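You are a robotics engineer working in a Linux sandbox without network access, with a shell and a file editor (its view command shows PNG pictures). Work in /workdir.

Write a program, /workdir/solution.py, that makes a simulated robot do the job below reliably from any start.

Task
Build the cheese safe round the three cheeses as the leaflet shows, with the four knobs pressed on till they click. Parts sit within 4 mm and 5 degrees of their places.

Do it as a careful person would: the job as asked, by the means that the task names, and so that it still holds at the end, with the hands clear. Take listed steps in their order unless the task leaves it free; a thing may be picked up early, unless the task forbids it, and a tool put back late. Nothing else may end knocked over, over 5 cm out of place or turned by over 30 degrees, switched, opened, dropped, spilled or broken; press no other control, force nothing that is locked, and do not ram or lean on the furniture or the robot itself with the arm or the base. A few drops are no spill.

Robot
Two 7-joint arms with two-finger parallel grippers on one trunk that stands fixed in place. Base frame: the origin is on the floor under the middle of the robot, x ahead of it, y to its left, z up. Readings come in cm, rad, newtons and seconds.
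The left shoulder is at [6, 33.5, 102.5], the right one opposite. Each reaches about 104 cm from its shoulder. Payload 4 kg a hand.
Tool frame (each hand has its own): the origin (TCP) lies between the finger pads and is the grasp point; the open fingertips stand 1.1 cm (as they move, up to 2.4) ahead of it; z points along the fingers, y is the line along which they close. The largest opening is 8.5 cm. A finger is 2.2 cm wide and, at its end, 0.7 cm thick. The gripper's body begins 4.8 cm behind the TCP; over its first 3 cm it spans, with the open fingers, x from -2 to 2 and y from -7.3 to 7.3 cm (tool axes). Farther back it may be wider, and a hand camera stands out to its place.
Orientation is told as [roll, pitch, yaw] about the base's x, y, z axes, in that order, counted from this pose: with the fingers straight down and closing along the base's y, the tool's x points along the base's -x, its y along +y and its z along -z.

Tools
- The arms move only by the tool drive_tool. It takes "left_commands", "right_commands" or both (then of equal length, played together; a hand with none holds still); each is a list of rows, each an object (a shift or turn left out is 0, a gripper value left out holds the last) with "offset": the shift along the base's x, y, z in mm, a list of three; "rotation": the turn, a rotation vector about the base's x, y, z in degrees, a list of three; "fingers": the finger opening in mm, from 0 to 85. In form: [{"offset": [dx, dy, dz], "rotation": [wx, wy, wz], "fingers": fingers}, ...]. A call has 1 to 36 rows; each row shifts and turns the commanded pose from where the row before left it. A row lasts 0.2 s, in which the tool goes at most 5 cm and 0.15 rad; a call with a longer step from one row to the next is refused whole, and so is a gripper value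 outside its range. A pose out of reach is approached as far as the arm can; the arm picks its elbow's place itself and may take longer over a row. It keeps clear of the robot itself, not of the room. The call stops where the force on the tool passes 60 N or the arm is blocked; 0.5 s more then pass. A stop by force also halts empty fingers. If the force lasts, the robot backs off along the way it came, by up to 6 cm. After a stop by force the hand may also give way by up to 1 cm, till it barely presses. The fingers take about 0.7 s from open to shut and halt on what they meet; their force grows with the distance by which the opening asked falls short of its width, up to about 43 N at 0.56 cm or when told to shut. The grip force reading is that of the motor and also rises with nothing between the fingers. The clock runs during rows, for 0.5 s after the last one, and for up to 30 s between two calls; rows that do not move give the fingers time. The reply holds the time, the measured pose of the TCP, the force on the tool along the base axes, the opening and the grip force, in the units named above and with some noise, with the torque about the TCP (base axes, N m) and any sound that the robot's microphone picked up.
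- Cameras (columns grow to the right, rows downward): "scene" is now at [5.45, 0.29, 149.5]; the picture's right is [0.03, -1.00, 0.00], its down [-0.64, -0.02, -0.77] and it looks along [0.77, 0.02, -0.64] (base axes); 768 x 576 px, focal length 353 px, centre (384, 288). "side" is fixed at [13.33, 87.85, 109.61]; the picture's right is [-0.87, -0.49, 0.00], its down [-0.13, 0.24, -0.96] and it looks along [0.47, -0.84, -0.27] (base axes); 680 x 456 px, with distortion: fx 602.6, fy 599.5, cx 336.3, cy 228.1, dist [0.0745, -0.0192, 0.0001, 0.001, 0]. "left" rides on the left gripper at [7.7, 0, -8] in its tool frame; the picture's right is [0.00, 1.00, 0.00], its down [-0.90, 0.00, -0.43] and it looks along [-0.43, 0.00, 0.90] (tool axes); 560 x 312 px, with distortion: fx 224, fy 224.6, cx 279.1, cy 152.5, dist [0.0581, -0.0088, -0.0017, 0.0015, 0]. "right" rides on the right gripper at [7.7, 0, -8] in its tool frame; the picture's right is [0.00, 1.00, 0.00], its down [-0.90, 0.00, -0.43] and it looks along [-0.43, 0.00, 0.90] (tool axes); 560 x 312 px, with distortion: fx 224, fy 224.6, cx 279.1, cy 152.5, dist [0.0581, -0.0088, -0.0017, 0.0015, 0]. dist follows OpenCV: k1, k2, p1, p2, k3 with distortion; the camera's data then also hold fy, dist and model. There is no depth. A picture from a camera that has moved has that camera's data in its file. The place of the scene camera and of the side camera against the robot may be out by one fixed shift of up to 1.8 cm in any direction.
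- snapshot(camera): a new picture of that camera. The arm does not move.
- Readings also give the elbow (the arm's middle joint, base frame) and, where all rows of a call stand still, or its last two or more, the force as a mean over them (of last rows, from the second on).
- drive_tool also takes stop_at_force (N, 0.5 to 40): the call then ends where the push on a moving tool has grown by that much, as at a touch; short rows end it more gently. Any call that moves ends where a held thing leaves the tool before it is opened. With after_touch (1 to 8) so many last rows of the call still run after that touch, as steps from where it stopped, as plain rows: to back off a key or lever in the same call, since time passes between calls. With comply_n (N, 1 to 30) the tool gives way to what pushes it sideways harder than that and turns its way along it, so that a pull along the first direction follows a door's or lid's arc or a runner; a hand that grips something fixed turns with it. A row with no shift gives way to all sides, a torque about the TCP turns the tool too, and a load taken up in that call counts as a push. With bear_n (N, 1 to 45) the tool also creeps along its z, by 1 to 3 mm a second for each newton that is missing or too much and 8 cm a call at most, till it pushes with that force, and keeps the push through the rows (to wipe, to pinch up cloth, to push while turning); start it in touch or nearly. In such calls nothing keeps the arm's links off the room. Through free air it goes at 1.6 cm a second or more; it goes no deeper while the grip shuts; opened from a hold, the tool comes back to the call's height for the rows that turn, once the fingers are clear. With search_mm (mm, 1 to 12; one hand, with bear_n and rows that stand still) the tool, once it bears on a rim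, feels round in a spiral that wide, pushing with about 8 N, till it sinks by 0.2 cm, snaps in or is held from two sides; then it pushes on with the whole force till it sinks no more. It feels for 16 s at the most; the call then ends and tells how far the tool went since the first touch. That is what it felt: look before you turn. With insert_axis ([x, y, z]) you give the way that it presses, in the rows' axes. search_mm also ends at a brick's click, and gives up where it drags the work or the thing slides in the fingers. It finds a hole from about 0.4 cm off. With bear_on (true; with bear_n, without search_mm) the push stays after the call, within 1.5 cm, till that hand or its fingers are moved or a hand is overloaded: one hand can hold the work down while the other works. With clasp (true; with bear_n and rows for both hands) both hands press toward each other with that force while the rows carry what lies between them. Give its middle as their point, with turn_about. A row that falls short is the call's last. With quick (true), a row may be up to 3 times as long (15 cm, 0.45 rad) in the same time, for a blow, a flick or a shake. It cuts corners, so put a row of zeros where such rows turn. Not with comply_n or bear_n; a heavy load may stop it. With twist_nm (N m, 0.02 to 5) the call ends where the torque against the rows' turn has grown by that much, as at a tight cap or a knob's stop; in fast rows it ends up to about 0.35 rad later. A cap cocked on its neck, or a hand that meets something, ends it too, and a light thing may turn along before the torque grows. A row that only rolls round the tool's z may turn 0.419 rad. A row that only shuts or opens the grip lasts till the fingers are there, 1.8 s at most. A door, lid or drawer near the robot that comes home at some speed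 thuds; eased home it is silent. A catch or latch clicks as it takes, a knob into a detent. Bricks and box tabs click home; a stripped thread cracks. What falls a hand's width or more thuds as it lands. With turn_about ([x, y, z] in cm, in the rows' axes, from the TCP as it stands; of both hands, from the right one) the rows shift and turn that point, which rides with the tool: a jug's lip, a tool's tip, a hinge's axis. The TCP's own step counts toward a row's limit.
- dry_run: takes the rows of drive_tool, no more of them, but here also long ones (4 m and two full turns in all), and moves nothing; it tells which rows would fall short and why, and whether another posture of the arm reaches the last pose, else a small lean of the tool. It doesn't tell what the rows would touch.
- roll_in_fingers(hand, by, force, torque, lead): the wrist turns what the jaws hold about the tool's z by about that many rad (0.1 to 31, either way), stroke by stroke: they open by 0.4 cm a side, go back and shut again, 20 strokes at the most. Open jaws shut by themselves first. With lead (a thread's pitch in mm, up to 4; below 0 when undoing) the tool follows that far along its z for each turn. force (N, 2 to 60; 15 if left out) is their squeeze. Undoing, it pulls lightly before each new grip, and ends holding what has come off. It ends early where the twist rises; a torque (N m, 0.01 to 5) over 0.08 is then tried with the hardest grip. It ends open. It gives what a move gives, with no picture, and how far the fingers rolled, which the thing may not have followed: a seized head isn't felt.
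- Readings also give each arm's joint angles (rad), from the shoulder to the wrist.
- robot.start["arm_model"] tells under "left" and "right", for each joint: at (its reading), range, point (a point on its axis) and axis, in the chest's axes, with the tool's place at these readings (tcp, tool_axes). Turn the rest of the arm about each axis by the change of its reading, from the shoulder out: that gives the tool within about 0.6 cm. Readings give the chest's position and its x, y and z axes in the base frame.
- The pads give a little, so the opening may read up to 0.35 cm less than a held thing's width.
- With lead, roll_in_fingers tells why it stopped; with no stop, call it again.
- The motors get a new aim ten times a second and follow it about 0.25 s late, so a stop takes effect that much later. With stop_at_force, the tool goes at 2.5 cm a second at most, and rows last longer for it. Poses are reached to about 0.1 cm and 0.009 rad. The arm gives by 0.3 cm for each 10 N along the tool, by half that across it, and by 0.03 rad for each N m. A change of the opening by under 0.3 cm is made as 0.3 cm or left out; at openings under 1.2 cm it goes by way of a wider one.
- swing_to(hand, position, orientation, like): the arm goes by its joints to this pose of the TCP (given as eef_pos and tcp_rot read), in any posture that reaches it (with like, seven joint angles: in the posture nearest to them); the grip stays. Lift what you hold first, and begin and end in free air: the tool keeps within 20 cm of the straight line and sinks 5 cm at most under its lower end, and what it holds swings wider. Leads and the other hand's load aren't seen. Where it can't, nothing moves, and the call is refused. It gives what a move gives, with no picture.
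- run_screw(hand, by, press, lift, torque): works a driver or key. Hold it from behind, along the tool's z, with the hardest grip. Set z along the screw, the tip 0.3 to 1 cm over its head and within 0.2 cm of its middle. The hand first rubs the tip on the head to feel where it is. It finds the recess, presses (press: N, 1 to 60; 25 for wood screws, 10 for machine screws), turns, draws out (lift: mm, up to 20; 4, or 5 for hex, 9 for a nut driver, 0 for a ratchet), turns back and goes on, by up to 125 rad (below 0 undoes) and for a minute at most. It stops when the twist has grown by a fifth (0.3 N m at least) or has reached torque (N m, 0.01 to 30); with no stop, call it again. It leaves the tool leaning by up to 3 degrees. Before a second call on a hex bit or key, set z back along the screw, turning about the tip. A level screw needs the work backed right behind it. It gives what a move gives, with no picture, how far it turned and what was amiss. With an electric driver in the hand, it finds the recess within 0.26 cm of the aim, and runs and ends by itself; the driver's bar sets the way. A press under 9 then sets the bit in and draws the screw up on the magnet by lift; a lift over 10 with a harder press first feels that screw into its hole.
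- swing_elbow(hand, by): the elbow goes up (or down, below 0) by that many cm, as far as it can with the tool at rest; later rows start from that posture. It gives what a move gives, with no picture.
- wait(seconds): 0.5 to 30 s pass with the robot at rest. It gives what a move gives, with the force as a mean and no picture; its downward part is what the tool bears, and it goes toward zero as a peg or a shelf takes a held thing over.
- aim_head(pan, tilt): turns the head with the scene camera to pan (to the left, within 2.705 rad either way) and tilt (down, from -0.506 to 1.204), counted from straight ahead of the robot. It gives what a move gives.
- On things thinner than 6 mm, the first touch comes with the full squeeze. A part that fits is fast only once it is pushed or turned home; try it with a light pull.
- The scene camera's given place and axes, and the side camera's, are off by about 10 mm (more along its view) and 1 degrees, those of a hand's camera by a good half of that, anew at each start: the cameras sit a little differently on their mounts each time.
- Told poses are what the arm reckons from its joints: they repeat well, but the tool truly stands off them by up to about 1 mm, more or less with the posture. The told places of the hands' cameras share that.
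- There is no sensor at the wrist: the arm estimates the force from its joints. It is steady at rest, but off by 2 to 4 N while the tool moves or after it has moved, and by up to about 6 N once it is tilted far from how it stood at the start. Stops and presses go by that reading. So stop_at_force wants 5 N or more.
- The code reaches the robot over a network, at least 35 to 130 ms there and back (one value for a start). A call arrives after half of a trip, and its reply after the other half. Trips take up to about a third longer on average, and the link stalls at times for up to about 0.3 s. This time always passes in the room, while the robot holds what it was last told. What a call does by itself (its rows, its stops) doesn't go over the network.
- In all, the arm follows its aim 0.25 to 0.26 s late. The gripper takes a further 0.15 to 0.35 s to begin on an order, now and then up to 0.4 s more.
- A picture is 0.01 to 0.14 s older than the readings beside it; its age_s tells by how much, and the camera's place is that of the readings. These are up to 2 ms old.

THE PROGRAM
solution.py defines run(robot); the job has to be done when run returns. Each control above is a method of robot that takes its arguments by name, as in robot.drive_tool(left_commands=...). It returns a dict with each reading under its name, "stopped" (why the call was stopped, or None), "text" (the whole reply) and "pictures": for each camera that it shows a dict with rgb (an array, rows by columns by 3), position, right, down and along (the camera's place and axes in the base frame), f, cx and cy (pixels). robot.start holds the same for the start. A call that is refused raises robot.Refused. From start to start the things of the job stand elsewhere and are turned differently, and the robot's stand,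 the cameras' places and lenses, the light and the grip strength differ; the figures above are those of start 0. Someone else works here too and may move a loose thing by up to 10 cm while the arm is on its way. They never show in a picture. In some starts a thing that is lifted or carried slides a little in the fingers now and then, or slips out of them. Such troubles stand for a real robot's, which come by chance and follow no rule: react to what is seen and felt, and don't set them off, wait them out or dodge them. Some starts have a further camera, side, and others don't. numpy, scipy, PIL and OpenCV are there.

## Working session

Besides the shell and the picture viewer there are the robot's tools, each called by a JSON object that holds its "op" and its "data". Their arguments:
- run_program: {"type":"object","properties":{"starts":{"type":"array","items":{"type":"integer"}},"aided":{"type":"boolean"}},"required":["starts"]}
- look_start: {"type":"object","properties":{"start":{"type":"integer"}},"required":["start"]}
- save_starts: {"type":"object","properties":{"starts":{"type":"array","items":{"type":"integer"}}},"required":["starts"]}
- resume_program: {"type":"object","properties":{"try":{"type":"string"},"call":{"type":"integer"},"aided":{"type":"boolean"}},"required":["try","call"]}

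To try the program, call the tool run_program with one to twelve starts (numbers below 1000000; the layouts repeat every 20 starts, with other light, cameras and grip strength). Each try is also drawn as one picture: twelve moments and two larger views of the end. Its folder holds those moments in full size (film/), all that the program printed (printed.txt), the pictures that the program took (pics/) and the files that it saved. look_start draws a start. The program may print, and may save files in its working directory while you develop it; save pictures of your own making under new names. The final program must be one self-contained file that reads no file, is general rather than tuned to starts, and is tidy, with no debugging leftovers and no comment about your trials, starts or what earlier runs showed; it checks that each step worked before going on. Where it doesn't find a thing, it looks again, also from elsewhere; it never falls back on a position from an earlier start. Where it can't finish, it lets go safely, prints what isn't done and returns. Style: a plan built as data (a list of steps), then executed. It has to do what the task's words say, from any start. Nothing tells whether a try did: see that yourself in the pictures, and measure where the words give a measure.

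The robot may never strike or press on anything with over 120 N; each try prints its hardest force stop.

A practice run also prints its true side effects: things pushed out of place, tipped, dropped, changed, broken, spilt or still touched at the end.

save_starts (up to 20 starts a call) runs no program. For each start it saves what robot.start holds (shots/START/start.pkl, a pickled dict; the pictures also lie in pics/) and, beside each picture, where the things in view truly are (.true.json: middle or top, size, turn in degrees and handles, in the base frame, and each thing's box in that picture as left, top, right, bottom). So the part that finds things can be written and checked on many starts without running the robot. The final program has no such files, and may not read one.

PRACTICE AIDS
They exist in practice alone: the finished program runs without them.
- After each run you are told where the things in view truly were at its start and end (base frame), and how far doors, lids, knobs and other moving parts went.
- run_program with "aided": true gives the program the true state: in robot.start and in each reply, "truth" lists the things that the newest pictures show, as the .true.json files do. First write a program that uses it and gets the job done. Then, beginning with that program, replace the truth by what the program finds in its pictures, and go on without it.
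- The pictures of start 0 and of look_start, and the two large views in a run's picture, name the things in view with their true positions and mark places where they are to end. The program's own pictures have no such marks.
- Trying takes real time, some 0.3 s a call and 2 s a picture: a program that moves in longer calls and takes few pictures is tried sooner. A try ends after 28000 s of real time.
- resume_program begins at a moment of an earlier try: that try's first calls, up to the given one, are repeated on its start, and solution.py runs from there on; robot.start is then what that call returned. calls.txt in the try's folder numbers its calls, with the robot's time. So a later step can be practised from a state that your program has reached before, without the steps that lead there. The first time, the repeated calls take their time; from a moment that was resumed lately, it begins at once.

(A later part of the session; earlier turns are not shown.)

```bash
cd /workdir; sed -n 420,950p dev/src/f_job.py
```

```text
                  for angles in itertools.product(range(-8, 9, 4), repeat=2)]
        rough = best(fit(views, ROOF.shape, pose, spread, self.pads, (12, 8, 5, 3, 2)) for pose in starts)
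        return best_fit(views, ROOF.shape, [rough.pose], spread, self.pads)

    def seen_from_side(self, view, tool):
        """The same for a pane, from a view of its face. It may also have swung when a corner of it caught.

        What is within the error of the other arm's camera does not count as a change.
        """
        pads, pane = tool @ self.pads, tool @ self.in_hand
        starts = [pads @ turn(y=angle) @ shift(way) @ inverse(pads) @ shift(z=-drop) @ pane
                  for angle in range(-40, 41, 5) for way in (0, 1.2, -1.2) for drop in (0, 0.7)]
        seen = best_fit([view], self.kind.face, starts, [0.8, 0.05, 0.6, 0, 3, 0], pads)
        if seen.support < SEEN:
            return self.in_hand
        change = inverse(pads) @ seen.pose @ inverse(pane) @ pads
        along_it, down, swing = change[0, 3], change[2, 3], rotation_vector(change)[1]
        change = shift(along_it * (abs(along_it) > 0.4), 0, down * (abs(down) > 0.3))
        change = change @ turn(y=swing * (abs(swing) > 1.5))
        return self.pads @ change @ inverse(self.pads) @ self.in_hand

    def has_moved_to(self, in_hand):
        return np.linalg.norm((in_hand - self.in_hand)[:3, 3]) > 0.35

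    def left_at(self, place):
        """The loose part that there is once it is let go at a place."""
        kind, foot = self.kind, shift(*apply(place, (0, 0, self.kind.hold)))
        if kind in (LYING_POST, FLAT_POST):
            return Part(POST, foot, foot[2, 3]) if self.purpose == "tip up" else Part(FLAT_POST, place, place[2, 3])
        pose = place if self.purpose == "seat" else at_level(foot, TRAY)
        return Part(kind, pose, self.part.ground, unsure=kind.name == KNOB.name)


class Job(Workplace):
    def __init__(self, robot):
        super().__init__(robot)
        self.held = None        # a grasp
        self.clicks_before = 0  # as the newest part came to the safe

    def get_ready(self):
        for arm in sorted(self.arms.values(), key=lambda arm: -arm.outward * arm.pose[1, 3]):
            arm.swing_home()
            arm.fingers(WIDE)
        self.link.call("aim_head", pan=0.0, tilt=0.95)

    # ---- bringing the floor within reach

    def is_handy(self, floor, most_lean):
        """Whether the arms reach every seat on a floor that stands there."""
        def reaches(kind, seat, grip):
            low, arm = floor @ seat @ grip, self.arms[kind.hand]
            return min(arm.slack(low), arm.slack(at_level(low, CLEAR - 1.5 + grip[2, 3]))) >= 1

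        return all(any(reaches(kind, seat, kind.grip(heading, lean))
                       for lean in LEANS if lean <= most_lean for heading in kind.headings)
                   for kind, seat in SEATS.values())

    def draw_floor_near(self):
        """Slides the bare floor toward the robot as long as the arms can't work over it and there is room."""
        for _ in range(4):
            if self.built or self.is_handy(self.floor, 20):
                return
            ways = np.arange(0, self.room_in_front() - 2, 0.5)
            if len(ways) < 3:
                return
            self.pull_floor(next((way for way in ways if self.is_handy(self.floor @ shift(-way), 15)), ways[-1]))

    def pull_floor(self, way):
        """Pulls with two fingertips behind the floor, if it is still there, and looks where it has got to."""
        arm, start = self.arms["right"], self.floor
        tips = [start @ hand_pose((11.9, 0, 1.3), 0, lean) @ shift(z=-pad_reach(WIDE)) for lean in range(15, 50, 5)]
        behind = next((pose for pose in tips if arm.slack(shift(z=4) @ pose) > 0), tips[-1])
        arm.fingers(WIDE)
        arm.travel(shift(z=4) @ behind, CLEAR)
        if not arm.feel([behind], 12, 0.5):
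            arm.feel([start @ shift(-way - 1.5) @ inverse(start) @ behind], 25, 0.5)
        arm.go(start @ shift(0.6, 0, 4) @ inverse(start) @ arm.pose)
        self.floor = start @ shift(-way)
        arm.travel(arm.looking_at(self.floor[:3, 3], 0, 10, 28), CLEAR)
        if not self.see_safe(arm.view(), 12):
            self.find_floor()

    # ---- taking a part

    def carry_height(self, grip):
        """The least height of the tool at which a part clears all others."""
        tallest = max([TABLE + 15] + [pose[2, 3] + shape.height for shape, pose in self.bodies()])
        return tallest + 0.8 + np.linalg.norm(grip[:3, 3])

    def reach(self, grasp, leaving):
        """The arm's slack on the way down to where a grasp leaves its part."""
        above = at_level(leaving, max(leaving[2, 3], self.carry_height(grasp.grip)))
        return min(grasp.arm.slack(leaving), grasp.arm.slack(above))

    def workable(self, ideas):
        """Of some grasps, those that the arm reaches at both ends without meeting anything, the best first.

        Only to move a knob may the fingers come to rest on the rack.
        """
        options = []
        for grasp in ideas:
            part, kind, arm = grasp.part, grasp.kind, grasp.arm
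            taking, leaving = grasp.tool, self.floor @ grasp.seat @ grasp.grip
            slack = min(arm.slack(taking), arm.slack(shift(z=max(kind.stands, 3)) @ taking), self.reach(grasp, leaving))
            if slack >= 0:
                cost = (grasp.cost + 2 * max(0, 2 - slack) + abs(heading_of(leaving) - heading_of(taking)) / 400
                        + 10 * max(0, arm.sticks_out(taking), arm.sticks_out(leaving))
                        + 6 * sum(np.cos(np.radians(heading_of(taking) - np.array(part.barred))) ** 2))
                options += [(cost, grasp, 0.4, []), (cost + 25, grasp, 0.15, [])]
                options += [(cost + 50, grasp, 0.15, [RACK])] * (grasp.purpose == "move")
        for cost, grasp, margin, ignored in sorted(options, key=lambda option: option[0]):
            part, kind = grasp.part, grasp.kind
            if (self.is_free(grasp.tool, kind.width + kind.play, margin, [part, *ignored])
                    and self.is_free(self.floor @ grasp.seat @ grasp.grip, kind.width + 0.8, margin, [part])):
                yield replace(grasp, cost=cost)

    def free_spot(self, part, name):
        """A place with room round it, in the floor's frame: for a knob on the tray, for a post toward its corner."""
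        if part.kind.name == POST.name:
            return shift(*0.35 * SEATS[name][1][:2, 3], FLOOR_HEIGHT)
        room = lambda place: min([6] + [apart(place, other.pose) for other in self.loose if other is not part])
        spot = max((self.rack @ shift(-5.5, y) for y in (0, 5, -5, 7.5, -7.5)), key=room)
        return inverse(self.floor) @ shift(*spot[:3, 3]) @ turn(z=yaw_of(part.pose))

    def seatings(self, part, name):
        kind, arm = part.kind, self.arms[part.kind.hand]
        return [Grasp(name, part, arm, kind.grip(heading, lean), SEATS[name][1] @ turn(z=way), "seat", pitch,
                      lean / 5 + abs(pitch))
                for heading, lean, pitch, way in itertools.product(kind.headings, kind.leans, kind.pitches, kind.ways)]

    def tippings(self, part, name):
        """The grasps that tip a fallen knob onto its next face, or a post that was laid flat onto its tenon."""
        kind, spot = part.kind, self.free_spot(part, name)
        if kind is FLAT_POST:
            tipped = turn(y=-90) @ shift(z=-kind.hold)
            grips = [(shift(9) @ kind.grip(heading, lean), cost) for heading, lean, cost in ((180, 45, 0), (0, -35, 3))]
        else:
            tipped = shift(z=1.35) @ turn(y=-TIP_UP) @ shift(z=-kind.hold)
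            grips = [(kind.grip(heading, lean), abs(lean) / 5) for heading in kind.headings for lean in kind.leans]
        return [Grasp(name, part, self.arms[kind.hand], grip, spot @ turn(z=way) @ tipped, "tip up", cost=cost)
                for grip, cost in grips for way in kind.ways]

    def cost_of_tipping(self, part, name, kind, place):
        """What it would take to tip a part up if it lay in another place."""
        later, moved = copy.copy(self), Part(kind, self.floor @ place)
        later.loose = [moved if other is part else other for other in self.loose]
        return next((grasp.cost for grasp in later.workable(later.tippings(moved, name))), 99)

    def layings(self, post, name):
        """The grasps, of either hand, that lay a toppled post flat on the floor so that it can be tipped up."""
        kind, offs, ideas = post.kind, (0, 1.7, -1.7, 3.4, -3.4, 4.4, -4.4), []
        for way in kind.ways:
            place = self.free_spot(post, name) @ turn(z=way) @ shift(-POST_MIDDLE)
            cost = 50 + self.cost_of_tipping(post, name, FLAT_POST, place)
            for off, heading, lean in itertools.product(offs, kind.headings, kind.leans):
                grip = shift(POST_MIDDLE + off) @ kind.grip(heading, lean)
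                ideas += [Grasp(name, post, arm, grip, place, "move", cost=cost + abs(off) + abs(lean) / 5)
                          for arm in self.arms.values()]
        return ideas

    def moves(self, knob, name):
        """The grasps that move a knob to where it is easier to get at. A lying one is best taken by its ends."""
        kind, arm, lying, ideas = knob.kind, self.arms[KNOB.hand], knob.kind is LYING_KNOB, []
        for way in kind.ways:
            place = self.free_spot(knob, name) @ turn(z=way)
            cost = 50 + (self.cost_of_tipping(knob, name, kind, place) if lying else 0)
            for heading in every(15):
                askew = 10 * abs(np.cos(np.radians(heading))) * (1 + abs(np.sin(np.radians(heading))))
                ideas.append(Grasp(name, knob, arm, kind.grip(heading, 0), place, "move", cost=cost + askew * lying))
        return ideas

    def best_grasp(self, part, name):
        if part.kind in (LYING_POST, FLAT_POST):
            tippings = self.tippings(part, name) if part.kind is FLAT_POST else []
            return next(self.workable(tippings + self.layings(part, name)), None)
        grasp = next(self.workable((self.tippings if part.kind.fallen else self.seatings)(part, name)), None)
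        if part.kind.name == KNOB.name and (part.barred or not grasp or grasp.cost > 50):
            return next(self.workable(self.moves(part, name)), grasp)
        return grasp

    def shove(self, post):
        """Pushes a post that lies in the channel behind the empty rack on to the tray's rim, past the panes' ends."""
        arm = self.use(POST.hand)
        for view in itertools.islice(self.views_of(arm, self.rack[:3, 3], 26), 2):
            self.see_rack(view.among(self.bodies() + [(post.kind.shape, post.pose)]))
        x, y, _ = apply(inverse(self.rack) @ post.pose, (POST_MIDDLE, 0, 0))
        start, end, clear = (self.rack @ hand_pose((CHANNEL, -np.sign(y) * behind, 0.5)) @ shift(z=-pad_reach(0))
                             for behind in (9.7, 4, 4.6))
        if abs(x - CHANNEL) < 2 and abs(y) < 6 and self.is_free(start, 0, 0.15):
            arm.fingers(0)
            arm.travel(shift(z=10) @ start, CLEAR + 2)
            arm.settle(shift(z=10) @ start, (0, 0, 2), 0.08)
            if arm.sink(start, 0.4) < 0.6:
                arm.feel([end, clear], 12, 0.3)
            arm.go(shift(z=10) @ arm.pose, 1.5)

    def choose(self, name):
        """The best grasp, of a part that has strayed from its tray if there is one, as that may be in the way.

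        Parts that there seems to be no way to take are forgotten, so that they are looked for again.
        """
        sought = SEATS[name][0]
        self.account_for(sought)
        parts = [part for part in self.loose if part.kind.name == sought.name]
        options = [grasp for grasp in (self.best_grasp(part, name) for part in parts) if grasp]
        if not options:
            self.loose = [part for part in self.loose if part not in parts]
            if [part.kind for part in parts] == [LYING_POST]:
                self.shove(*parts)
            raise Trouble(f"there is no way to take the {name} to its place")
        return min(options, key=lambda g: (g.part.ground == TRAY, g.cost + apart(g.part.pose, self.floor) / 100))

    def approach(self, name):
        """Goes over a part and looks, till it is where the grasp expects it."""
        sought = SEATS[name][0]
        for _ in range(6):
            grasp = self.choose(name)
            part, kind, expected, arm = grasp.part, grasp.kind, grasp.tool, self.use(grasp.arm.side)
            arm.fingers(kind.width + kind.play)
            arm.travel(arm.within_reach(shift(z=kind.reach_over + 4.5) @ expected), CLEAR + 2)
            view = arm.view().among(self.bodies([part]))
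            found = self.see_part(view, part)
            if not found:
                self.loose.remove(part)
                self.vacant.setdefault(sought.name, part.pose)
                continue
            part.pose, rack = found[0].pose, self.rack
            if kind is KNOB or kind.fallen:
                self.see_rack(view)
            moved = max(apart(expected, grasp.tool), 2 * apart(rack, self.rack))
            if moved < 1 and abs(wrap(heading_of(expected) - heading_of(grasp.tool))) < 10:
                return grasp, view
        raise Trouble(f"the {sought.name} is not where it was seen")

    def straddle(self, grasp, earlier):
        """Lowers the open fingers round the part, and centres them on what a last look shows.

        A knob that is only to be moved is taken by its top if the fingers come to rest on something beside it.
        """
        part, kind, arm, tool = grasp.part, grasp.kind, grasp.arm, grasp.tool
        over = shift(z=kind.reach_over + 0.6) @ tool
        arm.go(over)
        arm.settle(over, (0, 0, 2), 0.08)
        spread = kind.doubt * (0.6, 0.6, 2.5, 1, 1, 0.6)
        short = arm.sink(tool, 0.4, 12)
        if short > 0.3:
            part.barred += (heading_of(tool),)
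            if grasp.purpose != "move" or short > kind.reach_over - 0.4:
                raise Trouble(f"the fingers met something on their way to the {kind.name}")
            clear = shift(z=short + 0.2)
            grasp.grip, tool, spread[2] = clear @ grasp.grip, clear @ tool, 0
            arm.go(tool)
        view = arm.view().among(self.bodies([part]))
        seen = best_fit([earlier, view], kind.shape, [part.pose], spread, kind.handle(part.pose))
        if min(seen.support, fit([view], kind.shape, seen.pose, spread / 3).support + 0.1) < kind.evidence:
            raise Trouble(f"the {kind.name} is not between the fingers")
        part.pose = seen.pose
        if np.linalg.norm((grasp.tool - tool)[:3, 3]) > 0.8:
            raise Trouble(f"the {kind.name} is not midway between the fingers")
        arm.settle(grasp.tool, (0, 0, 2), 0.06)

    def pick(self, name):
        grasp, view = self.approach(name)
        kind, arm = grasp.kind, grasp.arm
        self.straddle(grasp, view)
        give = 0.9 if grasp.purpose == "move" else 0.35
        if not (arm.take_softly(kind.width, kind.soft) if kind.soft else arm.take(kind.width, give)):
            arm.fingers(kind.width + kind.play)
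            raise Trouble(f"the fingers missed the {kind.name}")
        self.loose.remove(grasp.part)
        self.held = grasp
        self.vacant.setdefault(kind.name, grasp.part.pose)
        off = apply(inverse(arm.pose), grasp.tool[:3, 3]) * (1, 0, 1)
        grasp.in_hand = grasp.as_taken = shift(*off) @ inverse(grasp.grip)
        arm.go(shift(z=max(kind.stands, 1)) @ arm.pose, 0.8)

    def fetch(self, name):
        """Ends with a part in the hand that can go on the seat as it is held."""
        kind = SEATS[name][0]
        if self.held and kind is ROOF:
            self.put_down(self.held, self.held.part.pose)
        for _ in range(12):
            grasp = self.held
            if grasp is None:
                self.draw_floor_near()
                if kind is ROOF:
                    self.measure_for(self.choose(name))
                self.pick(name)
            elif grasp.purpose != "seat":
                self.put_down(grasp, self.floor @ grasp.seat)
            elif self.reach(grasp, self.floor @ grasp.seat @ inverse(grasp.in_hand)) < -1:
                self.put_down(grasp, grasp.part.pose)
            else:
                return grasp
        raise Trouble(f"no {kind.name} could be taken up the right way")

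    def measure_for(self, grasp):
        """Looks at the safe from where the hand will be, before it holds a part that hides the safe."""
        arm = self.use(grasp.arm.side)
        arm.fingers(WIDE)
        for _ in range(3):
            before = self.floor
            arm.travel(arm.within_reach(shift(z=5) @ before @ grasp.seat @ grasp.grip), CLEAR + 3)
            if self.see_safe(arm.view(), 12) and apart(before, self.floor) < 1:
                return
        raise Trouble("the safe is not where it was seen")

    # ---- seating it

    def watch(self, grasp):
        """Measures a held pane near its seat with the other hand's camera."""
        arm, other, seat = grasp.arm, self.arms["left"], self.floor @ grasp.seat
        middle = apply(seat, (0, 0, grasp.kind.entry + 3))
        stands = [other.looking_at(middle, heading, -35, 40) for heading in range(60, 145, 5)]

        def merit(stand):
            facing = abs(np.cos(np.radians(heading_of(stand) - yaw_of(seat))))
            return other.slack(stand) > 0.5, min(facing, 0.85), -abs(heading_of(stand) - 110)

        stand = max(stands, key=merit)
        if apart(other.pose, stand) > 2:
            other.travel(stand, CLEAR + 5)
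        view = other.view().among([(finger_shape(arm.reading("width")), arm.pose)])
        view.camera = self.true_camera(view.among([(grasp.kind.shape, arm.pose @ grasp.in_hand)]))
        grasp.in_hand = grasp.seen_from_side(view.among(self.bodies()), arm.pose)

    def look_past(self, grasp):
        """A view past the held part, which is measured in it unless it is a pane.

        A slide is believed only if it shows against a second background too. Then the hand has moved for that.
        """
        arm = grasp.arm
        views = [arm.view()]
        in_hand = grasp.in_hand if grasp.kind.face else grasp.seen_in(views)
        if grasp.has_moved_to(in_hand):
            height = max(arm.pose[2, 3], self.carry_height(inverse(in_hand)))
            aside = shift(*-3 * unit(arm.pose[:3, 0] * (1, 1, 0))) @ at_level(arm.pose, height)
            arm.travel(arm.within_reach(aside), height)
            views.append(arm.view())
            in_hand = grasp.seen_in(views)
        grasp.in_hand = in_hand
        return views[-1].among([(grasp.kind.shape, arm.pose @ in_hand)])

    def carry(self, grasp, goal):
        """Up with room to spare, as the part may slide down in the fingers, across and down."""
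        grasp.arm.travel(goal, self.carry_height(inverse(grasp.in_hand)) + 2.2)

    def line_up(self, grasp):
        """Carries the part to the safe, and measures both in one picture."""
        kind, arm = grasp.kind, grasp.arm
        toward, sideways, up = kind.glance
        sure = apart(arm.pose @ grasp.in_hand, self.floor @ grasp.seat) < 1
        for radius in (0, 0, 3, 14, 14, 14):
            entry = shift(z=kind.entry) @ self.floor @ grasp.seat @ inverse(grasp.in_hand)
            if self.reach(grasp, entry) < -1:
                raise Trouble(f"the seat of the {grasp.name} is out of reach")
            ways = apply(turn(z=heading_of(entry)), [(toward, sideways, up), (toward, -sideways, up)])
            stand = min((shift(*way) @ entry for way in ways), key=lambda pose: apart(pose, shift(*arm.shoulder)))
            height = self.carry_height(inverse(grasp.in_hand))
            low = stand[2, 3] < height - 2
            stand = arm.within_reach(stand if sure and low else at_level(stand, max(height, stand[2, 3])))
            self.carry(grasp, stand)
            before = self.floor
            steady = self.see_safe(self.look_past(grasp), radius) and apart(before, self.floor) < 0.8
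            if kind.face:
                self.watch(grasp)
            if kind is ROOF and apart(before, self.floor) > 1.2:
                raise Trouble("the safe has moved, and the roof hides too much of it")
            if kind is ROOF:
                self.floor = before
            if steady and (sure or not low) and arm.pose[2, 3] < stand[2, 3] + 2:
                return
            sure = steady
        raise Trouble("the safe is not where it was seen")

    def in_grooves(self, grasp):
        """Whether the held pane is seen upright and midway between its posts."""
        arm = grasp.arm
        if not self.see_safe(self.look_past(grasp)):
            return False
        if (arm.pose @ grasp.in_hand)[2, 3] > TABLE + grasp.kind.entry / 2:
            self.watch(grasp)
        off = inverse(self.floor @ grasp.seat) @ arm.pose @ grasp.in_hand
        return np.linalg.norm(off[:2, 3]) < 0.5 and np.linalg.norm(rotation_vector(off)) < 3

    def lower(self, grasp, seated):
        """Lowers the held part till it is seated, and tells whether it got there."""
        kind, arm = grasp.kind, grasp.arm
        room, first, pace, retreat = (0.9, 2.0, 0.3, 2.0) if kind.face else (0.5, 0.7, 0.15, 0.5)
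        over = shift(z=kind.entry + room) @ seated
        arm.go(at_level(over, max(arm.pose[2, 3], over[2, 3])))
        arm.go(over, 1.5)
        arm.settle(over, grasp.in_hand[:3, 3])
        stages = [(kind.entry - first, 0.1, 0.4)] * (kind.entry > 0) + [(-0.1, pace, 0.4 + kind.entry / 5)]
        for height, pace, allowed in stages:
            if arm.sink(shift(z=height) @ seated, pace) > allowed or kind.face and not self.in_grooves(grasp):
                arm.go(at_level(arm.pose, over[2, 3] + retreat), 1)
                return False
        return True

    def put_in(self, grasp):
        """Tries the seat, and a little to each side. What needs no holder is taken anew after that."""
        misses = [(0, 0), (0, 0), *circle(0.12, count=4)] if grasp.kind is not ROOF else [(0, 0)]
        for miss in misses:
            self.line_up(grasp)
            if self.lower(grasp, shift(*miss) @ self.floor @ grasp.seat @ inverse(grasp.in_hand)):
                return
        if not grasp.kind.stands and grasp.part.ground == TRAY:
            self.put_down(grasp, grasp.part.pose)
        raise Trouble(f"the {grasp.kind.name} would not go in")

    def put_down(self, grasp, place):
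        """Leaves the held part loose at a place, in its holder if it has one."""
        arm, tool = grasp.arm, place @ inverse(grasp.in_hand)
        over = shift(z=grasp.kind.stands + 1.5) @ tool
        self.carry(grasp, over)
        for miss in [(0, 0), *circle(0.12, count=4)]:
            arm.settle(shift(*miss) @ over, grasp.in_hand[:3, 3])
            if arm.sink(shift(*miss, -0.05) @ tool, 0.15) < 1:
                break
            arm.go(over, 1)
        else:
            arm.sink(tool, 0.15)
        self.let_go(grasp)
        self.loose.append(grasp.left_at(place))

    def let_go(self, grasp):
        kind, arm = grasp.kind, grasp.arm
        self.held = None
        arm.fingers(kind.width + 0.8)
        arm.go(shift(z=kind.reach_over + 1) @ arm.pose, 1.5)

    def inspect(self, name):
        """Makes sure that a built part sits on its seat. If it doesn't, it counts as loose again."""
        part = self.built[name]
        kind, arm = part.kind, self.use(part.kind.hand)
        top = apply(self.floor @ part.pose, (0, 0, kind.shape.height))
        arm.go(arm.within_reach(at_level(arm.pose, max(arm.pose[2, 3] + 3, CLEAR + 2))))
        arm.fingers(WIDE)
        views = []
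        for view in itertools.chain([arm.view()], self.views_of(arm, top, 22)):
            self.see_safe(view, 1) or self.see_safe(view, 14)
            place = self.floor @ part.pose
            views.append(view.among(self.bodies([part]) + [(FLOOR.shape, self.floor)]))
            found = self.see_part(views[-1], Part(kind, place, place[2, 3]))
            if found and kind.sits(place, found[0].pose):
                return
        del self.built[name]
        starts = [seen.pose for seen in found] + [shift(z=z) @ place for z in np.arange(0, kind.entry + 0.5, 0.5)]
        seen = best_fit(views, kind.shape, starts, kind.doubt * (1, 1, 3, 1, 1, 1))
        if seen.support > SEEN:
            self.loose.append(Part(kind, seen.pose, seen.pose[2, 3]))
        self.knob_fell |= kind is KNOB
        raise Trouble(f"the {name} is not on its seat")

    def build_in(self, name):
        """Puts a part on its seat unless it is there already, and checks it."""
        if name not in self.built:
            grasp = self.fetch(name)
            self.clicks_before = self.link.clicks
            self.put_in(grasp)
            self.built[name] = Part(grasp.kind, grasp.seat)
            self.let_go(grasp)
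        self.inspect(name)

    def build_in_gouda(self, name):
        """The same, and makes sure that the wax faces the way that the leaflet shows."""
        self.build_in(name)
        place = self.floor @ self.built[name].pose
        seen = self.see_wax(self.built[name], place)
        if not seen:
            raise Trouble("the gouda's ends were not seen")
        if abs(yaw_of(inverse(place) @ seen.pose)) > 90:
            del self.built[name]
            self.loose.append(seen)
            raise Trouble("the gouda's wax faces the wrong way")

    def fasten(self, name):
        self.build_in(name)
        if self.link.clicks == self.clicks_before:
            self.press_home(self.built[name])
            self.inspect(name)

    def press_home(self, knob):
        """Presses a knob with the shut fingertips till it clicks.

        Tips that lean bear on it with their lower edge, which has to be near its middle.
        """
        arm = self.arms[KNOB.hand]
        top = apply(self.floor @ knob.pose, (0, 0, KNOB.shape.height))
        for edge in (0.8, 0.4, 1.2):
            touches = [hand_pose(top, yaw_of(self.floor), lean) @ shift(edge - 0.8 * (lean == 0), 0, -pad_reach(0))
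                       for lean in LEANS]
            touch = next((pose for pose in touches if arm.slack(shift(z=3) @ pose) > 0.5), touches[-1])
            arm.travel(shift(z=3) @ touch, touch[2, 3] + 3)
            arm.fingers(0)
            if arm.press(touch):
                return
        raise Trouble("the knob did not click")

    # ---- after trouble

    def note_slip(self, grasp):
        """A part that slipped out is first sought on its seat, if it was over that, or else where it came from.

        A knob or a post may have gone anywhere, any way up.
        """
        self.held = None
        if apart(grasp.arm.pose @ grasp.in_hand, self.floor @ grasp.seat) < 1 and grasp.purpose == "seat":
            self.built[grasp.name] = Part(grasp.kind, grasp.seat)
        elif grasp.kind.name in (KNOB.name, POST.name):
            self.knob_fell = True
        else:
            self.loose.append(grasp.part)

    def recover(self):
        """Brings the empty hands up, ready for another go."""
        for arm in self.arms.values():
            if not arm.grip:
                if self.held and self.held.arm is arm:
                    self.note_slip(self.held)
                arm.fingers(min(WIDE, arm.reading("width") + 0.4))
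                arm.rise(CLEAR + 3)
                arm.fingers(WIDE)

    def give_up(self):
        """Puts a held part back where it was taken from, and takes the hands clear."""
        self.recover()
        if self.held:
            self.put_down(self.held, self.held.part.pose)
        self.use(None)
```

```bash
cd /workdir; cat dev/src/g_plan.py; cat dev/src/d_vision.py
```

```text
# ---------------------------------------------------------------- the plan

ATTEMPTS = 6


@dataclass(frozen=True)
class Step:
    what: str
    action: Callable
    arguments: tuple = ()


def placed(kind, x, y, z, yaw=0.0):
    return kind, shift(x, y, z) @ turn(z=yaw)


def each(verb, action, *names):
    return [Step(f"{verb} the {name}", action, (name,)) for name in names]


POST_FOOT = FLOOR_HEIGHT - TENON
ROOF_FOOT = POST_FOOT + POST_TOP
KNOB_FOOT = ROOF_FOOT + ROOF_THICKNESS + 0.1

# Where the leaflet shows each part, in the floor's frame.
SEATS = {"back left post": placed(POST, 7.2, 7.2, POST_FOOT, 0),
         "back right post": placed(POST, 7.2, -7.2, POST_FOOT, -90),
         "front left post": placed(POST, -7.2, 7.2, POST_FOOT, 90),
         "front right post": placed(POST, -7.2, -7.2, POST_FOOT, 180),
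         "camembert": placed(CAMEMBERT, 2.4, 2.8, FLOOR_HEIGHT),
         "blue cheese wedge": placed(WEDGE, 2.4, -3.4, FLOOR_HEIGHT),
         "gouda block": placed(GOUDA, -3.4, 0, FLOOR_HEIGHT, -90),
         "left panel": placed(PANEL, 0, 7.2, FLOOR_HEIGHT, 90),
         "back panel": placed(PANEL, 7.2, 0, FLOOR_HEIGHT),
         "right panel": placed(PANEL, 0, -7.2, FLOOR_HEIGHT, 90),
         "roof": placed(ROOF, 0, 0, ROOF_FOOT),
         "door": placed(DOOR, -7.2, 0, FLOOR_HEIGHT),
         "back left knob": placed(KNOB, 7.8, 7.8, KNOB_FOOT),
         "back right knob": placed(KNOB, 7.8, -7.8, KNOB_FOOT),
         "front left knob": placed(KNOB, -7.8, 7.8, KNOB_FOOT),
         "front right knob": placed(KNOB, -7.8, -7.8, KNOB_FOOT)}

PLAN = [
    Step("move the arms aside", Job.get_ready),
    Step("find the floor", Job.find_floor),
    Step("bring the floor within reach", Job.draw_floor_near),
    Step("calibrate the left camera", Job.calibrate_camera, ("left",)),
    Step("calibrate the right camera", Job.calibrate_camera, ("right",)),
    Step("find the cheeses and the roof", Job.take_stock, ("left",)),
    Step("find the posts, panels, door and knobs", Job.take_stock, ("right",)),
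    Step("note where the rack is", Job.note_rack),
    *each("stand", Job.build_in, "back left post", "back right post", "front left post", "front right post"),
    *each("set down", Job.build_in, "camembert", "blue cheese wedge"),
    *each("set down", Job.build_in_gouda, "gouda block"),
    *each("check", Job.build_in, "camembert", "blue cheese wedge"),
    *each("slide in", Job.build_in, "left panel", "back panel", "right panel"),
    *each("put on", Job.build_in, "roof"),
    *each("slide in", Job.build_in, "door"),
    *each("press on", Job.fasten, "back left knob", "back right knob", "front left knob", "front right knob"),
    Step("take the hands clear", Job.use, (None,)),
]


def carry_out(job, step):
    """Tries a step till it works. Returns the last trouble if it never does."""
    last = None
    for _ in range(ATTEMPTS):
        try:
            if last:
                job.recover()
            step.action(job, *step.arguments)
            return None
        except Trouble as trouble:
            last = trouble
    return last


def run(robot):
    job = Job(robot)
    for number, step in enumerate(PLAN):
        trouble = carry_out(job, step)
        if trouble:
            carry_out(job, Step("let go safely", Job.give_up))
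            print(f"Stopped: {trouble}. Not done: " + "; ".join(s.what for s in PLAN[number:]))
            return
    print("The cheese safe is built.")

# ---------------------------------------------------------------- seeing

EDGE_ERROR = 0.5    # pixels
FAINT_EDGE = 0.02   # change per pixel, as a share of the brightness
BEARINGS = 12       # the edge directions that the search tells apart

# The bounds of log(red / green), log(green / blue) and log(brightness / that of the wood in view).
COLOURS = {"dark": ((-9, -9, -9), (9, 9, -0.7)),
           "oak": ((0.2, 0.33, -0.6), (0.45, 0.7, 0.3)),
           "walnut": ((0.19, 0.13, -2.6), (1.0, 0.9, -0.38)),
           "beech": ((0.08, 0.22, -0.7), (0.28, 0.55, 0.45)),
           "ivory": ((0.0, 0.04, 0.15), (0.13, 0.26, 1.0)),
           "green": ((-1.5, -0.1, -2.5), (-0.11, 1.5, 0.1)),
           "brass": ((0.0, 0.75, -1.3), (0.6, 9, 0.4)),
           "white": ((0.0, 0.0, 0.12), (0.12, 0.13, 1.0)),
           "cream": ((-0.03, 0.14, -0.03), (0.14, 0.42, 0.9)),
           "yellow": ((0.0, 0.55, -0.2), (0.36, 1.4, 0.7))}
TABLE_TONE = (0.215, 0.355)     # the first two of these for the table's wood, seen without a colour cast


def sample(image, pixels, outside=0):
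    return cv2.remap(image, pixels.astype(np.float32), None, cv2.INTER_LINEAR, borderValue=(outside,) * 3)


def plain_tones(image):
    smooth = cv2.GaussianBlur(image.astype(np.float32), (0, 0), 0.6) + 4
    red, green, blue = np.log(smooth).transpose(2, 0, 1)
    return np.dstack([red - green, green - blue, np.log(smooth.mean(2))])


def cast_of(image):
    """A camera's colour cast, from a picture in which the table is most of what is bright and yellowish."""
    tones = plain_tones(image).reshape(-1, 3)
    bright = tones[tones[:, 2] >= np.percentile(tones[:, 2], 40)]
    table = bright[bright[:, 1] >= np.percentile(bright[:, 1], (5, 95)).mean()]
    return np.percentile(table[:, :2], 40, axis=0) - TABLE_TONE


def without_cast(image, cast):
    """What is overexposed stays white."""
    gains = np.exp([-cast[0], 0, cast[1]])
    return np.minimum(image * gains / gains.min(), 255)


def tones_of(image):
    """Each pixel in the terms of COLOURS."""
    tones = plain_tones(image)
    wood = (tones[..., 0] > 0.08) & (tones[..., 1] > 0.28) & (tones[..., 2] > np.percentile(tones[..., 2], 30))
    tones[..., 2] -= min(np.median(tones[..., 2][wood]) if wood.any() else 5.0, 5.2)
    return tones


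def edginess_of(image):
    """For each direction and pixel, how clearly an edge runs there, from 0 to 1."""
    smooth = cv2.GaussianBlur(image, (0, 0), 0.7)
    faint = 1.5 * FAINT_EDGE * (np.linalg.norm(cv2.blur(smooth, (5, 5)), axis=2) + 60)
    dx, dy = (cv2.Sobel(smooth, -1, k, 1 - k, scale=1 / 8) for k in (1, 0))
    xx, xy, yy = (cv2.GaussianBlur((a * b).sum(2), (0, 0), 0.8) for a, b in ((dx, dx), (dx, dy), (dy, dy)))
    angles = np.arange(BEARINGS, dtype=np.float32)[:, None, None] * 2 * np.pi / BEARINGS
    return np.maximum((xx - yy) * np.cos(angles) + 2 * xy * np.sin(angles), 0) / (xx + yy + faint ** 2)


class View:
    """One picture and its camera. `blockers` are the (shape, pose) pairs that may hide things.

    Without a calibrated mount the view is rough: things may seem to stand higher or lower than they do.
    """

    def __init__(self, picture, mount=None, fingers=()):
        self.image = picture["rgb"].astype(np.float32)
        self.size = np.array(self.image.shape[1::-1])
        self.told = shift(*picture["position"])
        self.told[:3, :3] = np.array([picture["right"], picture["down"], picture["along"]]).T
        self.rough = mount is None
        self.camera = self.told if self.rough else self.told @ mount
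        self.focal = np.array([picture["f"], picture.get("fy", picture["f"])])
        self.centre = np.array([picture["cx"], picture["cy"]])
        self.distortion = picture.get("dist", np.zeros(5))
        self.fingers = self.blockers = list(fingers)
        self.tones, self.edginess = tones_of(self.image), edginess_of(self.image)

    @property
    def eye(self):
        return self.camera[:3, 3]

    def among(self, blockers):
        """The same view, with more things in it that may hide a shape."""
        view = copy.copy(self)
        view.blockers = self.blockers + list(blockers)
        return view

    def from_hand(self):
        """The same view in the frame of the tool that carries the camera."""
        view, (fingers, tool) = copy.copy(self), self.fingers[0]
        view.camera = inverse(tool) @ self.camera
        view.fingers = view.blockers = [(fingers, np.eye(4))]
        return view

    def project(self, points, camera=None):
        camera = self.camera if camera is None else camera
        local = (points - camera[:3, 3]) @ camera[:3, :3]
        depth = np.maximum(local[..., 2], 1e-3)
        x, y = local[..., 0] / depth, local[..., 1] / depth
        k1, k2, p1, p2, _ = self.distortion
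        r2 = np.minimum(x * x + y * y, 3.0)
        swell = 1 + r2 * (k1 + k2 * r2)
        return np.stack([x * swell + 2 * p1 * x * y + p2 * (r2 + 2 * x * x),
                         y * swell + 2 * p2 * x * y + p1 * (r2 + 2 * y * y)], -1) * self.focal + self.centre

    def unhidden(self, shape, pose, points):
        """Which of a shape's own points neither it nor anything else hides."""
        clear = ~shape.hides(apply(inverse(pose), self.eye), points, -0.02)
        for other, place in self.blockers:
            local = inverse(place)
            clear &= ~other.hides(apply(local, self.eye), apply(local @ pose, points), 0.12)
        return clear

    def edges(self, shape, pose):
        """The visible edge points of a shape, their pixels and the normals there."""
        points, directions = shape.edges(apply(inverse(pose), self.eye))
        pixels = self.project(apply(pose, points))
        run = self.project(apply(pose, points + 0.05 * directions)) - pixels
        keep = self.unhidden(shape, pose, points) & ((pixels > 3) & (pixels < self.size - 4)).all(1)
        return points[keep], pixels[keep], unit(run[keep]) @ np.array([[0, 1.0], [-1, 0]])

    def likeness(self, colour, points):
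        """How well the picture has this colour at these points, from 0 to 1."""
        tones = sample(self.tones, self.project(points), outside=99)
        low, high = COLOURS[colour]
        beyond = (tones - np.clip(tones, low, high)) / (0.05, 0.07, 0.15)
        likeness = np.exp(-0.5 * (beyond ** 2).sum(-1))
        for shape, pose in self.fingers:
            alike, local = likeness > 0.05, inverse(pose)
            likeness[alike] *= ~shape.hides(apply(local, self.eye), apply(local, points[alike]), 0)
        return likeness


class Marks:
    """Where the edges of a shape were found in a view, within `reach` pixels of a pose."""

    def __init__(self, view, shape, pose, reach):
        self.view = view
        self.points, pixels, self.normals = view.edges(shape, pose)
        self.tried = len(pixels)
        offsets, found = self.trace(pixels, reach) if self.tried else (np.zeros(0), np.zeros(0, bool))
        self.places = ((pixels * self.normals).sum(1) + offsets)[found]
        self.points, self.normals = self.points[found], self.normals[found]

    def trace(self, pixels, reach):
        steps = np.arange(-reach - 1.5, reach + 1.6, 0.5)
        across = pixels[:, None] + steps[:, None] * self.normals[:, None]
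        sideways = self.normals[:, None, ::-1] * (1, -1)
        colours = sum(sample(self.view.image, across + k * sideways) for k in (-1, 0, 1)) / 3
        slope = np.linalg.norm(colours[:, 4:] - colours[:, :-4], axis=2) / 2
        before, here, after = slope[:, :-2], slope[:, 1:-1], slope[:, 2:]
        steps = steps[3:-3]
        crests = np.where((here >= before) & (here > after), here, 0)
        chosen = (crests * np.exp(-(steps / reach) ** 2)).argmax(1)
        before, here, after, crest = (a[np.arange(len(chosen)), chosen] for a in (before, here, after, crests))
        between = 0.25 * (before - after) / np.minimum(before - 2 * here + after, -1e-6)
        brightness = np.linalg.norm(colours, axis=2).mean(1) + 60
        return steps[chosen] + np.clip(between, -0.5, 0.5), crest > FAINT_EDGE * brightness

    def errors(self, pose, camera=None):
        pixels = self.view.project(apply(pose, self.points), camera)
        return ((pixels * self.normals).sum(1) - self.places) / EDGE_ERROR


@dataclass
class Sighting:
    pose: np.ndarray
    support: float      # the share of the expected edges that were found


def best(sightings):
    return max(sightings, key=lambda seen: seen.support)


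def fit(views, shape, pose, spread, pivot=None, reaches=(4, 3, 2, 2)):
    """Moves a shape onto the edges in the views, by about `spread` in the pivot's frame."""
    pivot = pose if pivot is None else pivot
    local = inverse(pivot) @ pose
    total = np.zeros(6)
    for reach in reaches:
        marks = [Marks(view, shape, pivot @ nudge(total) @ local, reach) for view in views]
        errors = lambda six: np.concatenate([m.errors(pivot @ nudge(six) @ local) for m in marks])
        if sum(len(m.places) for m in marks) < 8:
            return Sighting(pose, 0.0)
        total = solve(errors, spread, start=total)
    support = np.exp(-errors(total) ** 2 / 4).sum() / sum(m.tried for m in marks)
    return Sighting(pivot @ nudge(total) @ local, support)


def best_fit(views, shape, poses, spread, pivot=None):
    """Fits from each pose, then from beside the best so far, which may have caught on the wrong edges."""
    seen = best(fit(views, shape, pose, spread, pivot) for pose in poses)
    for axis, sign in itertools.product((5, 0, 1, 2), (0.6, -0.6)):
        if spread[axis] > 0.15:
            about = seen.pose if pivot is None else pivot
            beside = about @ nudge(sign * np.eye(6)[axis] * spread) @ inverse(about) @ seen.pose
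            other = fit(views, shape, beside, spread, pivot)
            seen = other if other.support > seen.support + 0.01 else seen
    return seen


def colour_match(view, shape, pose):
    def share(colour, points, present=True):
        likeness = view.likeness(colour, apply(pose, points)[None]).mean()
        return likeness if present else 1 - 0.5 * likeness

    telltales = [0.5 + 0.5 * share(*patch) for patch in shape.telltales if view.unhidden(shape, pose, patch[1]).all()]
    return np.prod([share(*patch) for patch in shape.patches]) ** (1 / len(shape.patches)) * np.prod(telltales)


def in_frame(view, shape, pose):
    """The share of a shape's edges that lies inside the picture."""
    pixels = view.project(apply(pose, shape.edges(apply(inverse(pose), view.eye))[0]))
    return ((pixels > 3) & (pixels < view.size - 4)).all(1).mean()


def search(view, shape, centre, radius, attitudes, count):
    """The likeliest rough poses of a shape that rests in one of the attitudes near the centre."""
    distance = np.linalg.norm(view.eye - centre)
    step = 1.5 * distance / view.focal[0]
    inner = int(radius / step)
    rim = int(max(np.linalg.norm(points, axis=1).max() for _, points, _ in shape.patches) / step) + 1
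    ticks = np.arange(-inner - rim, inner + rim + 1) * step
    grid = np.dstack(np.meshgrid(ticks, ticks, 0, indexing="ij")) + centre

    @cache
    def plan(colour, height):
        return view.likeness(colour, grid + (0, 0, height))

    span, found = 2 * inner + 1, []
    for attitude in attitudes:
        colours = 1
        for colour, points, present in shape.patches:
            share = 0
            for x, y, z in apply(attitude, points):
                i, j = rim + round(x / step), rim + round(y / step)
                share += plan(colour, round(z, 1))[i:i + span, j:j + span] / len(points)
            colours *= np.maximum(share if present else 1 - 0.5 * share, 0) ** (1 / len(shape.patches))
        likely = colours > max(0.5, 0.7 * colours.max())
        places, colours = grid[rim:-rim, rim:-rim][likely], colours[likely]
        tiles = np.round((places - centre)[:, :2] / (0.25 * distance)) @ (1, 1000)
        for tile in np.unique(tiles):
            here = places[tiles == tile]
            scores = edge_match(view, shape, attitude, here) * colours[tiles == tile]
            found += [(scores[k], shift(*here[k]) @ attitude) for k in peaks(scores, here, count)]
    poses = []
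    for score, pose in sorted(found, key=lambda entry: -entry[0]):
        if score > 0.1 and all(apart(pose, p) > 1 or np.trace(pose.T[:3, :3] @ p[:3, :3]) < 2.99 for p in poses):
            poses.append(pose)
            if len(poses) == count:
                break
    return poses


def edge_match(view, shape, attitude, places):
    """How well a shape's edges lie on the picture's, at each of some places near each other."""
    points, _, normals = view.edges(shape, shift(*places.mean(0)) @ attitude)
    if len(points) < 8:
        return np.zeros(len(places))
    some = slice(None, None, len(points) // 70 + 1)
    pixels = view.project(places[:, None] + apply(attitude, points[some]))
    column, row = np.clip(pixels.round().astype(int), 0, view.size - 1).transpose(2, 0, 1)
    bearing = np.round(np.arctan2(normals[some, 1], normals[some, 0]) / np.pi * BEARINGS).astype(int) % BEARINGS
    return view.edginess[bearing, row, column].mean(1)


def peaks(scores, places, count):
    """The indices of the highest scores that lie apart from each other."""
    scores = scores.copy()
    while count and scores.max() > 0:
        top = scores.argmax()
        scores[np.linalg.norm(places - places[top], axis=1) < 1] = 0
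        count -= 1
        yield top


def overlaps(shape, pose, others):
    """Whether a shape would stand in the place of one of the other (shape, pose) pairs."""
    tops = np.concatenate([points for _, points, present in shape.patches if present])
    points = apply(pose, np.r_[tops, tops * (1, 1, 0.5)])
    return any(other.holds(apply(inverse(place), points), 0.35) for other, place in others)


def judge(view, kind, pose):
    """Fits a part that stands about there, and scores it by its edges and colours."""
    shape = kind.shape
    seen = fit([view], shape, pose, kind.doubt, shift(*apply(pose, shape.patches[0][1]).mean(0)), (3, 2, 2))
    seen.support *= np.sqrt(colour_match(view, shape, seen.pose)) * min(1, in_frame(view, shape, seen.pose) / 0.85)
    return seen


def detect(view, kind, centre, radius, count=1, guesses=(), attitudes=None):
    """Searches, fits and ranks: the best distinct sightings of a kind of part."""
    attitudes = attitudes or kind.attitudes()
    poses = [*guesses, *search(view, kind.shape, np.asarray(centre, float), radius, attitudes, 8 * count + 12)]
    distinct = []
    for seen in sorted((judge(view, kind, pose) for pose in poses), key=lambda s: -s.support):
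        if len(distinct) < count and not overlaps(kind.shape, seen.pose, [(kind.shape, s.pose) for s in distinct]):
            beside = [at_level(kind.handle(seen.pose), centre[2]) @ shift(*way)
                      for way in np.r_[circle(0.3, count=4), circle(0.7, count=4)]]
            distinct.append(best([seen] + [judge(view, kind, pose) for pose in beside]))
    return distinct


def calibrate(views, shape, poses):
    """How a hand's camera truly sits on its mount, and the pose of the level shape that the views show."""
    marks = [Marks(view, shape, pose, 2) for view, pose in zip(views, poses)]
    guess = shift(*np.mean([pose[:2, 3] for pose in poses], 0), TABLE) @ turn(z=yaw_of(poses[0]))

    def errors(x):
        return np.concatenate([m.errors(shift(*x[12 + 3 * k:15 + 3 * k]) @ guess @ nudge(x[6:12]),
                                        m.view.told @ nudge(x[:6])) for k, m in enumerate(marks)])

    spread = np.array([0.6, 0.6, 1.2] + [0.7] * 3 + [2, 2, 0.05, 0, 0, 3] + [0.025] * (3 * len(views)))
    x = solve(errors, spread, start=solve(lambda x: errors(x) / 30, spread * 30), rounds=8)
    return nudge(x[:6]), guess @ nudge(x[6:12]), abs(x[12:]).max()
```

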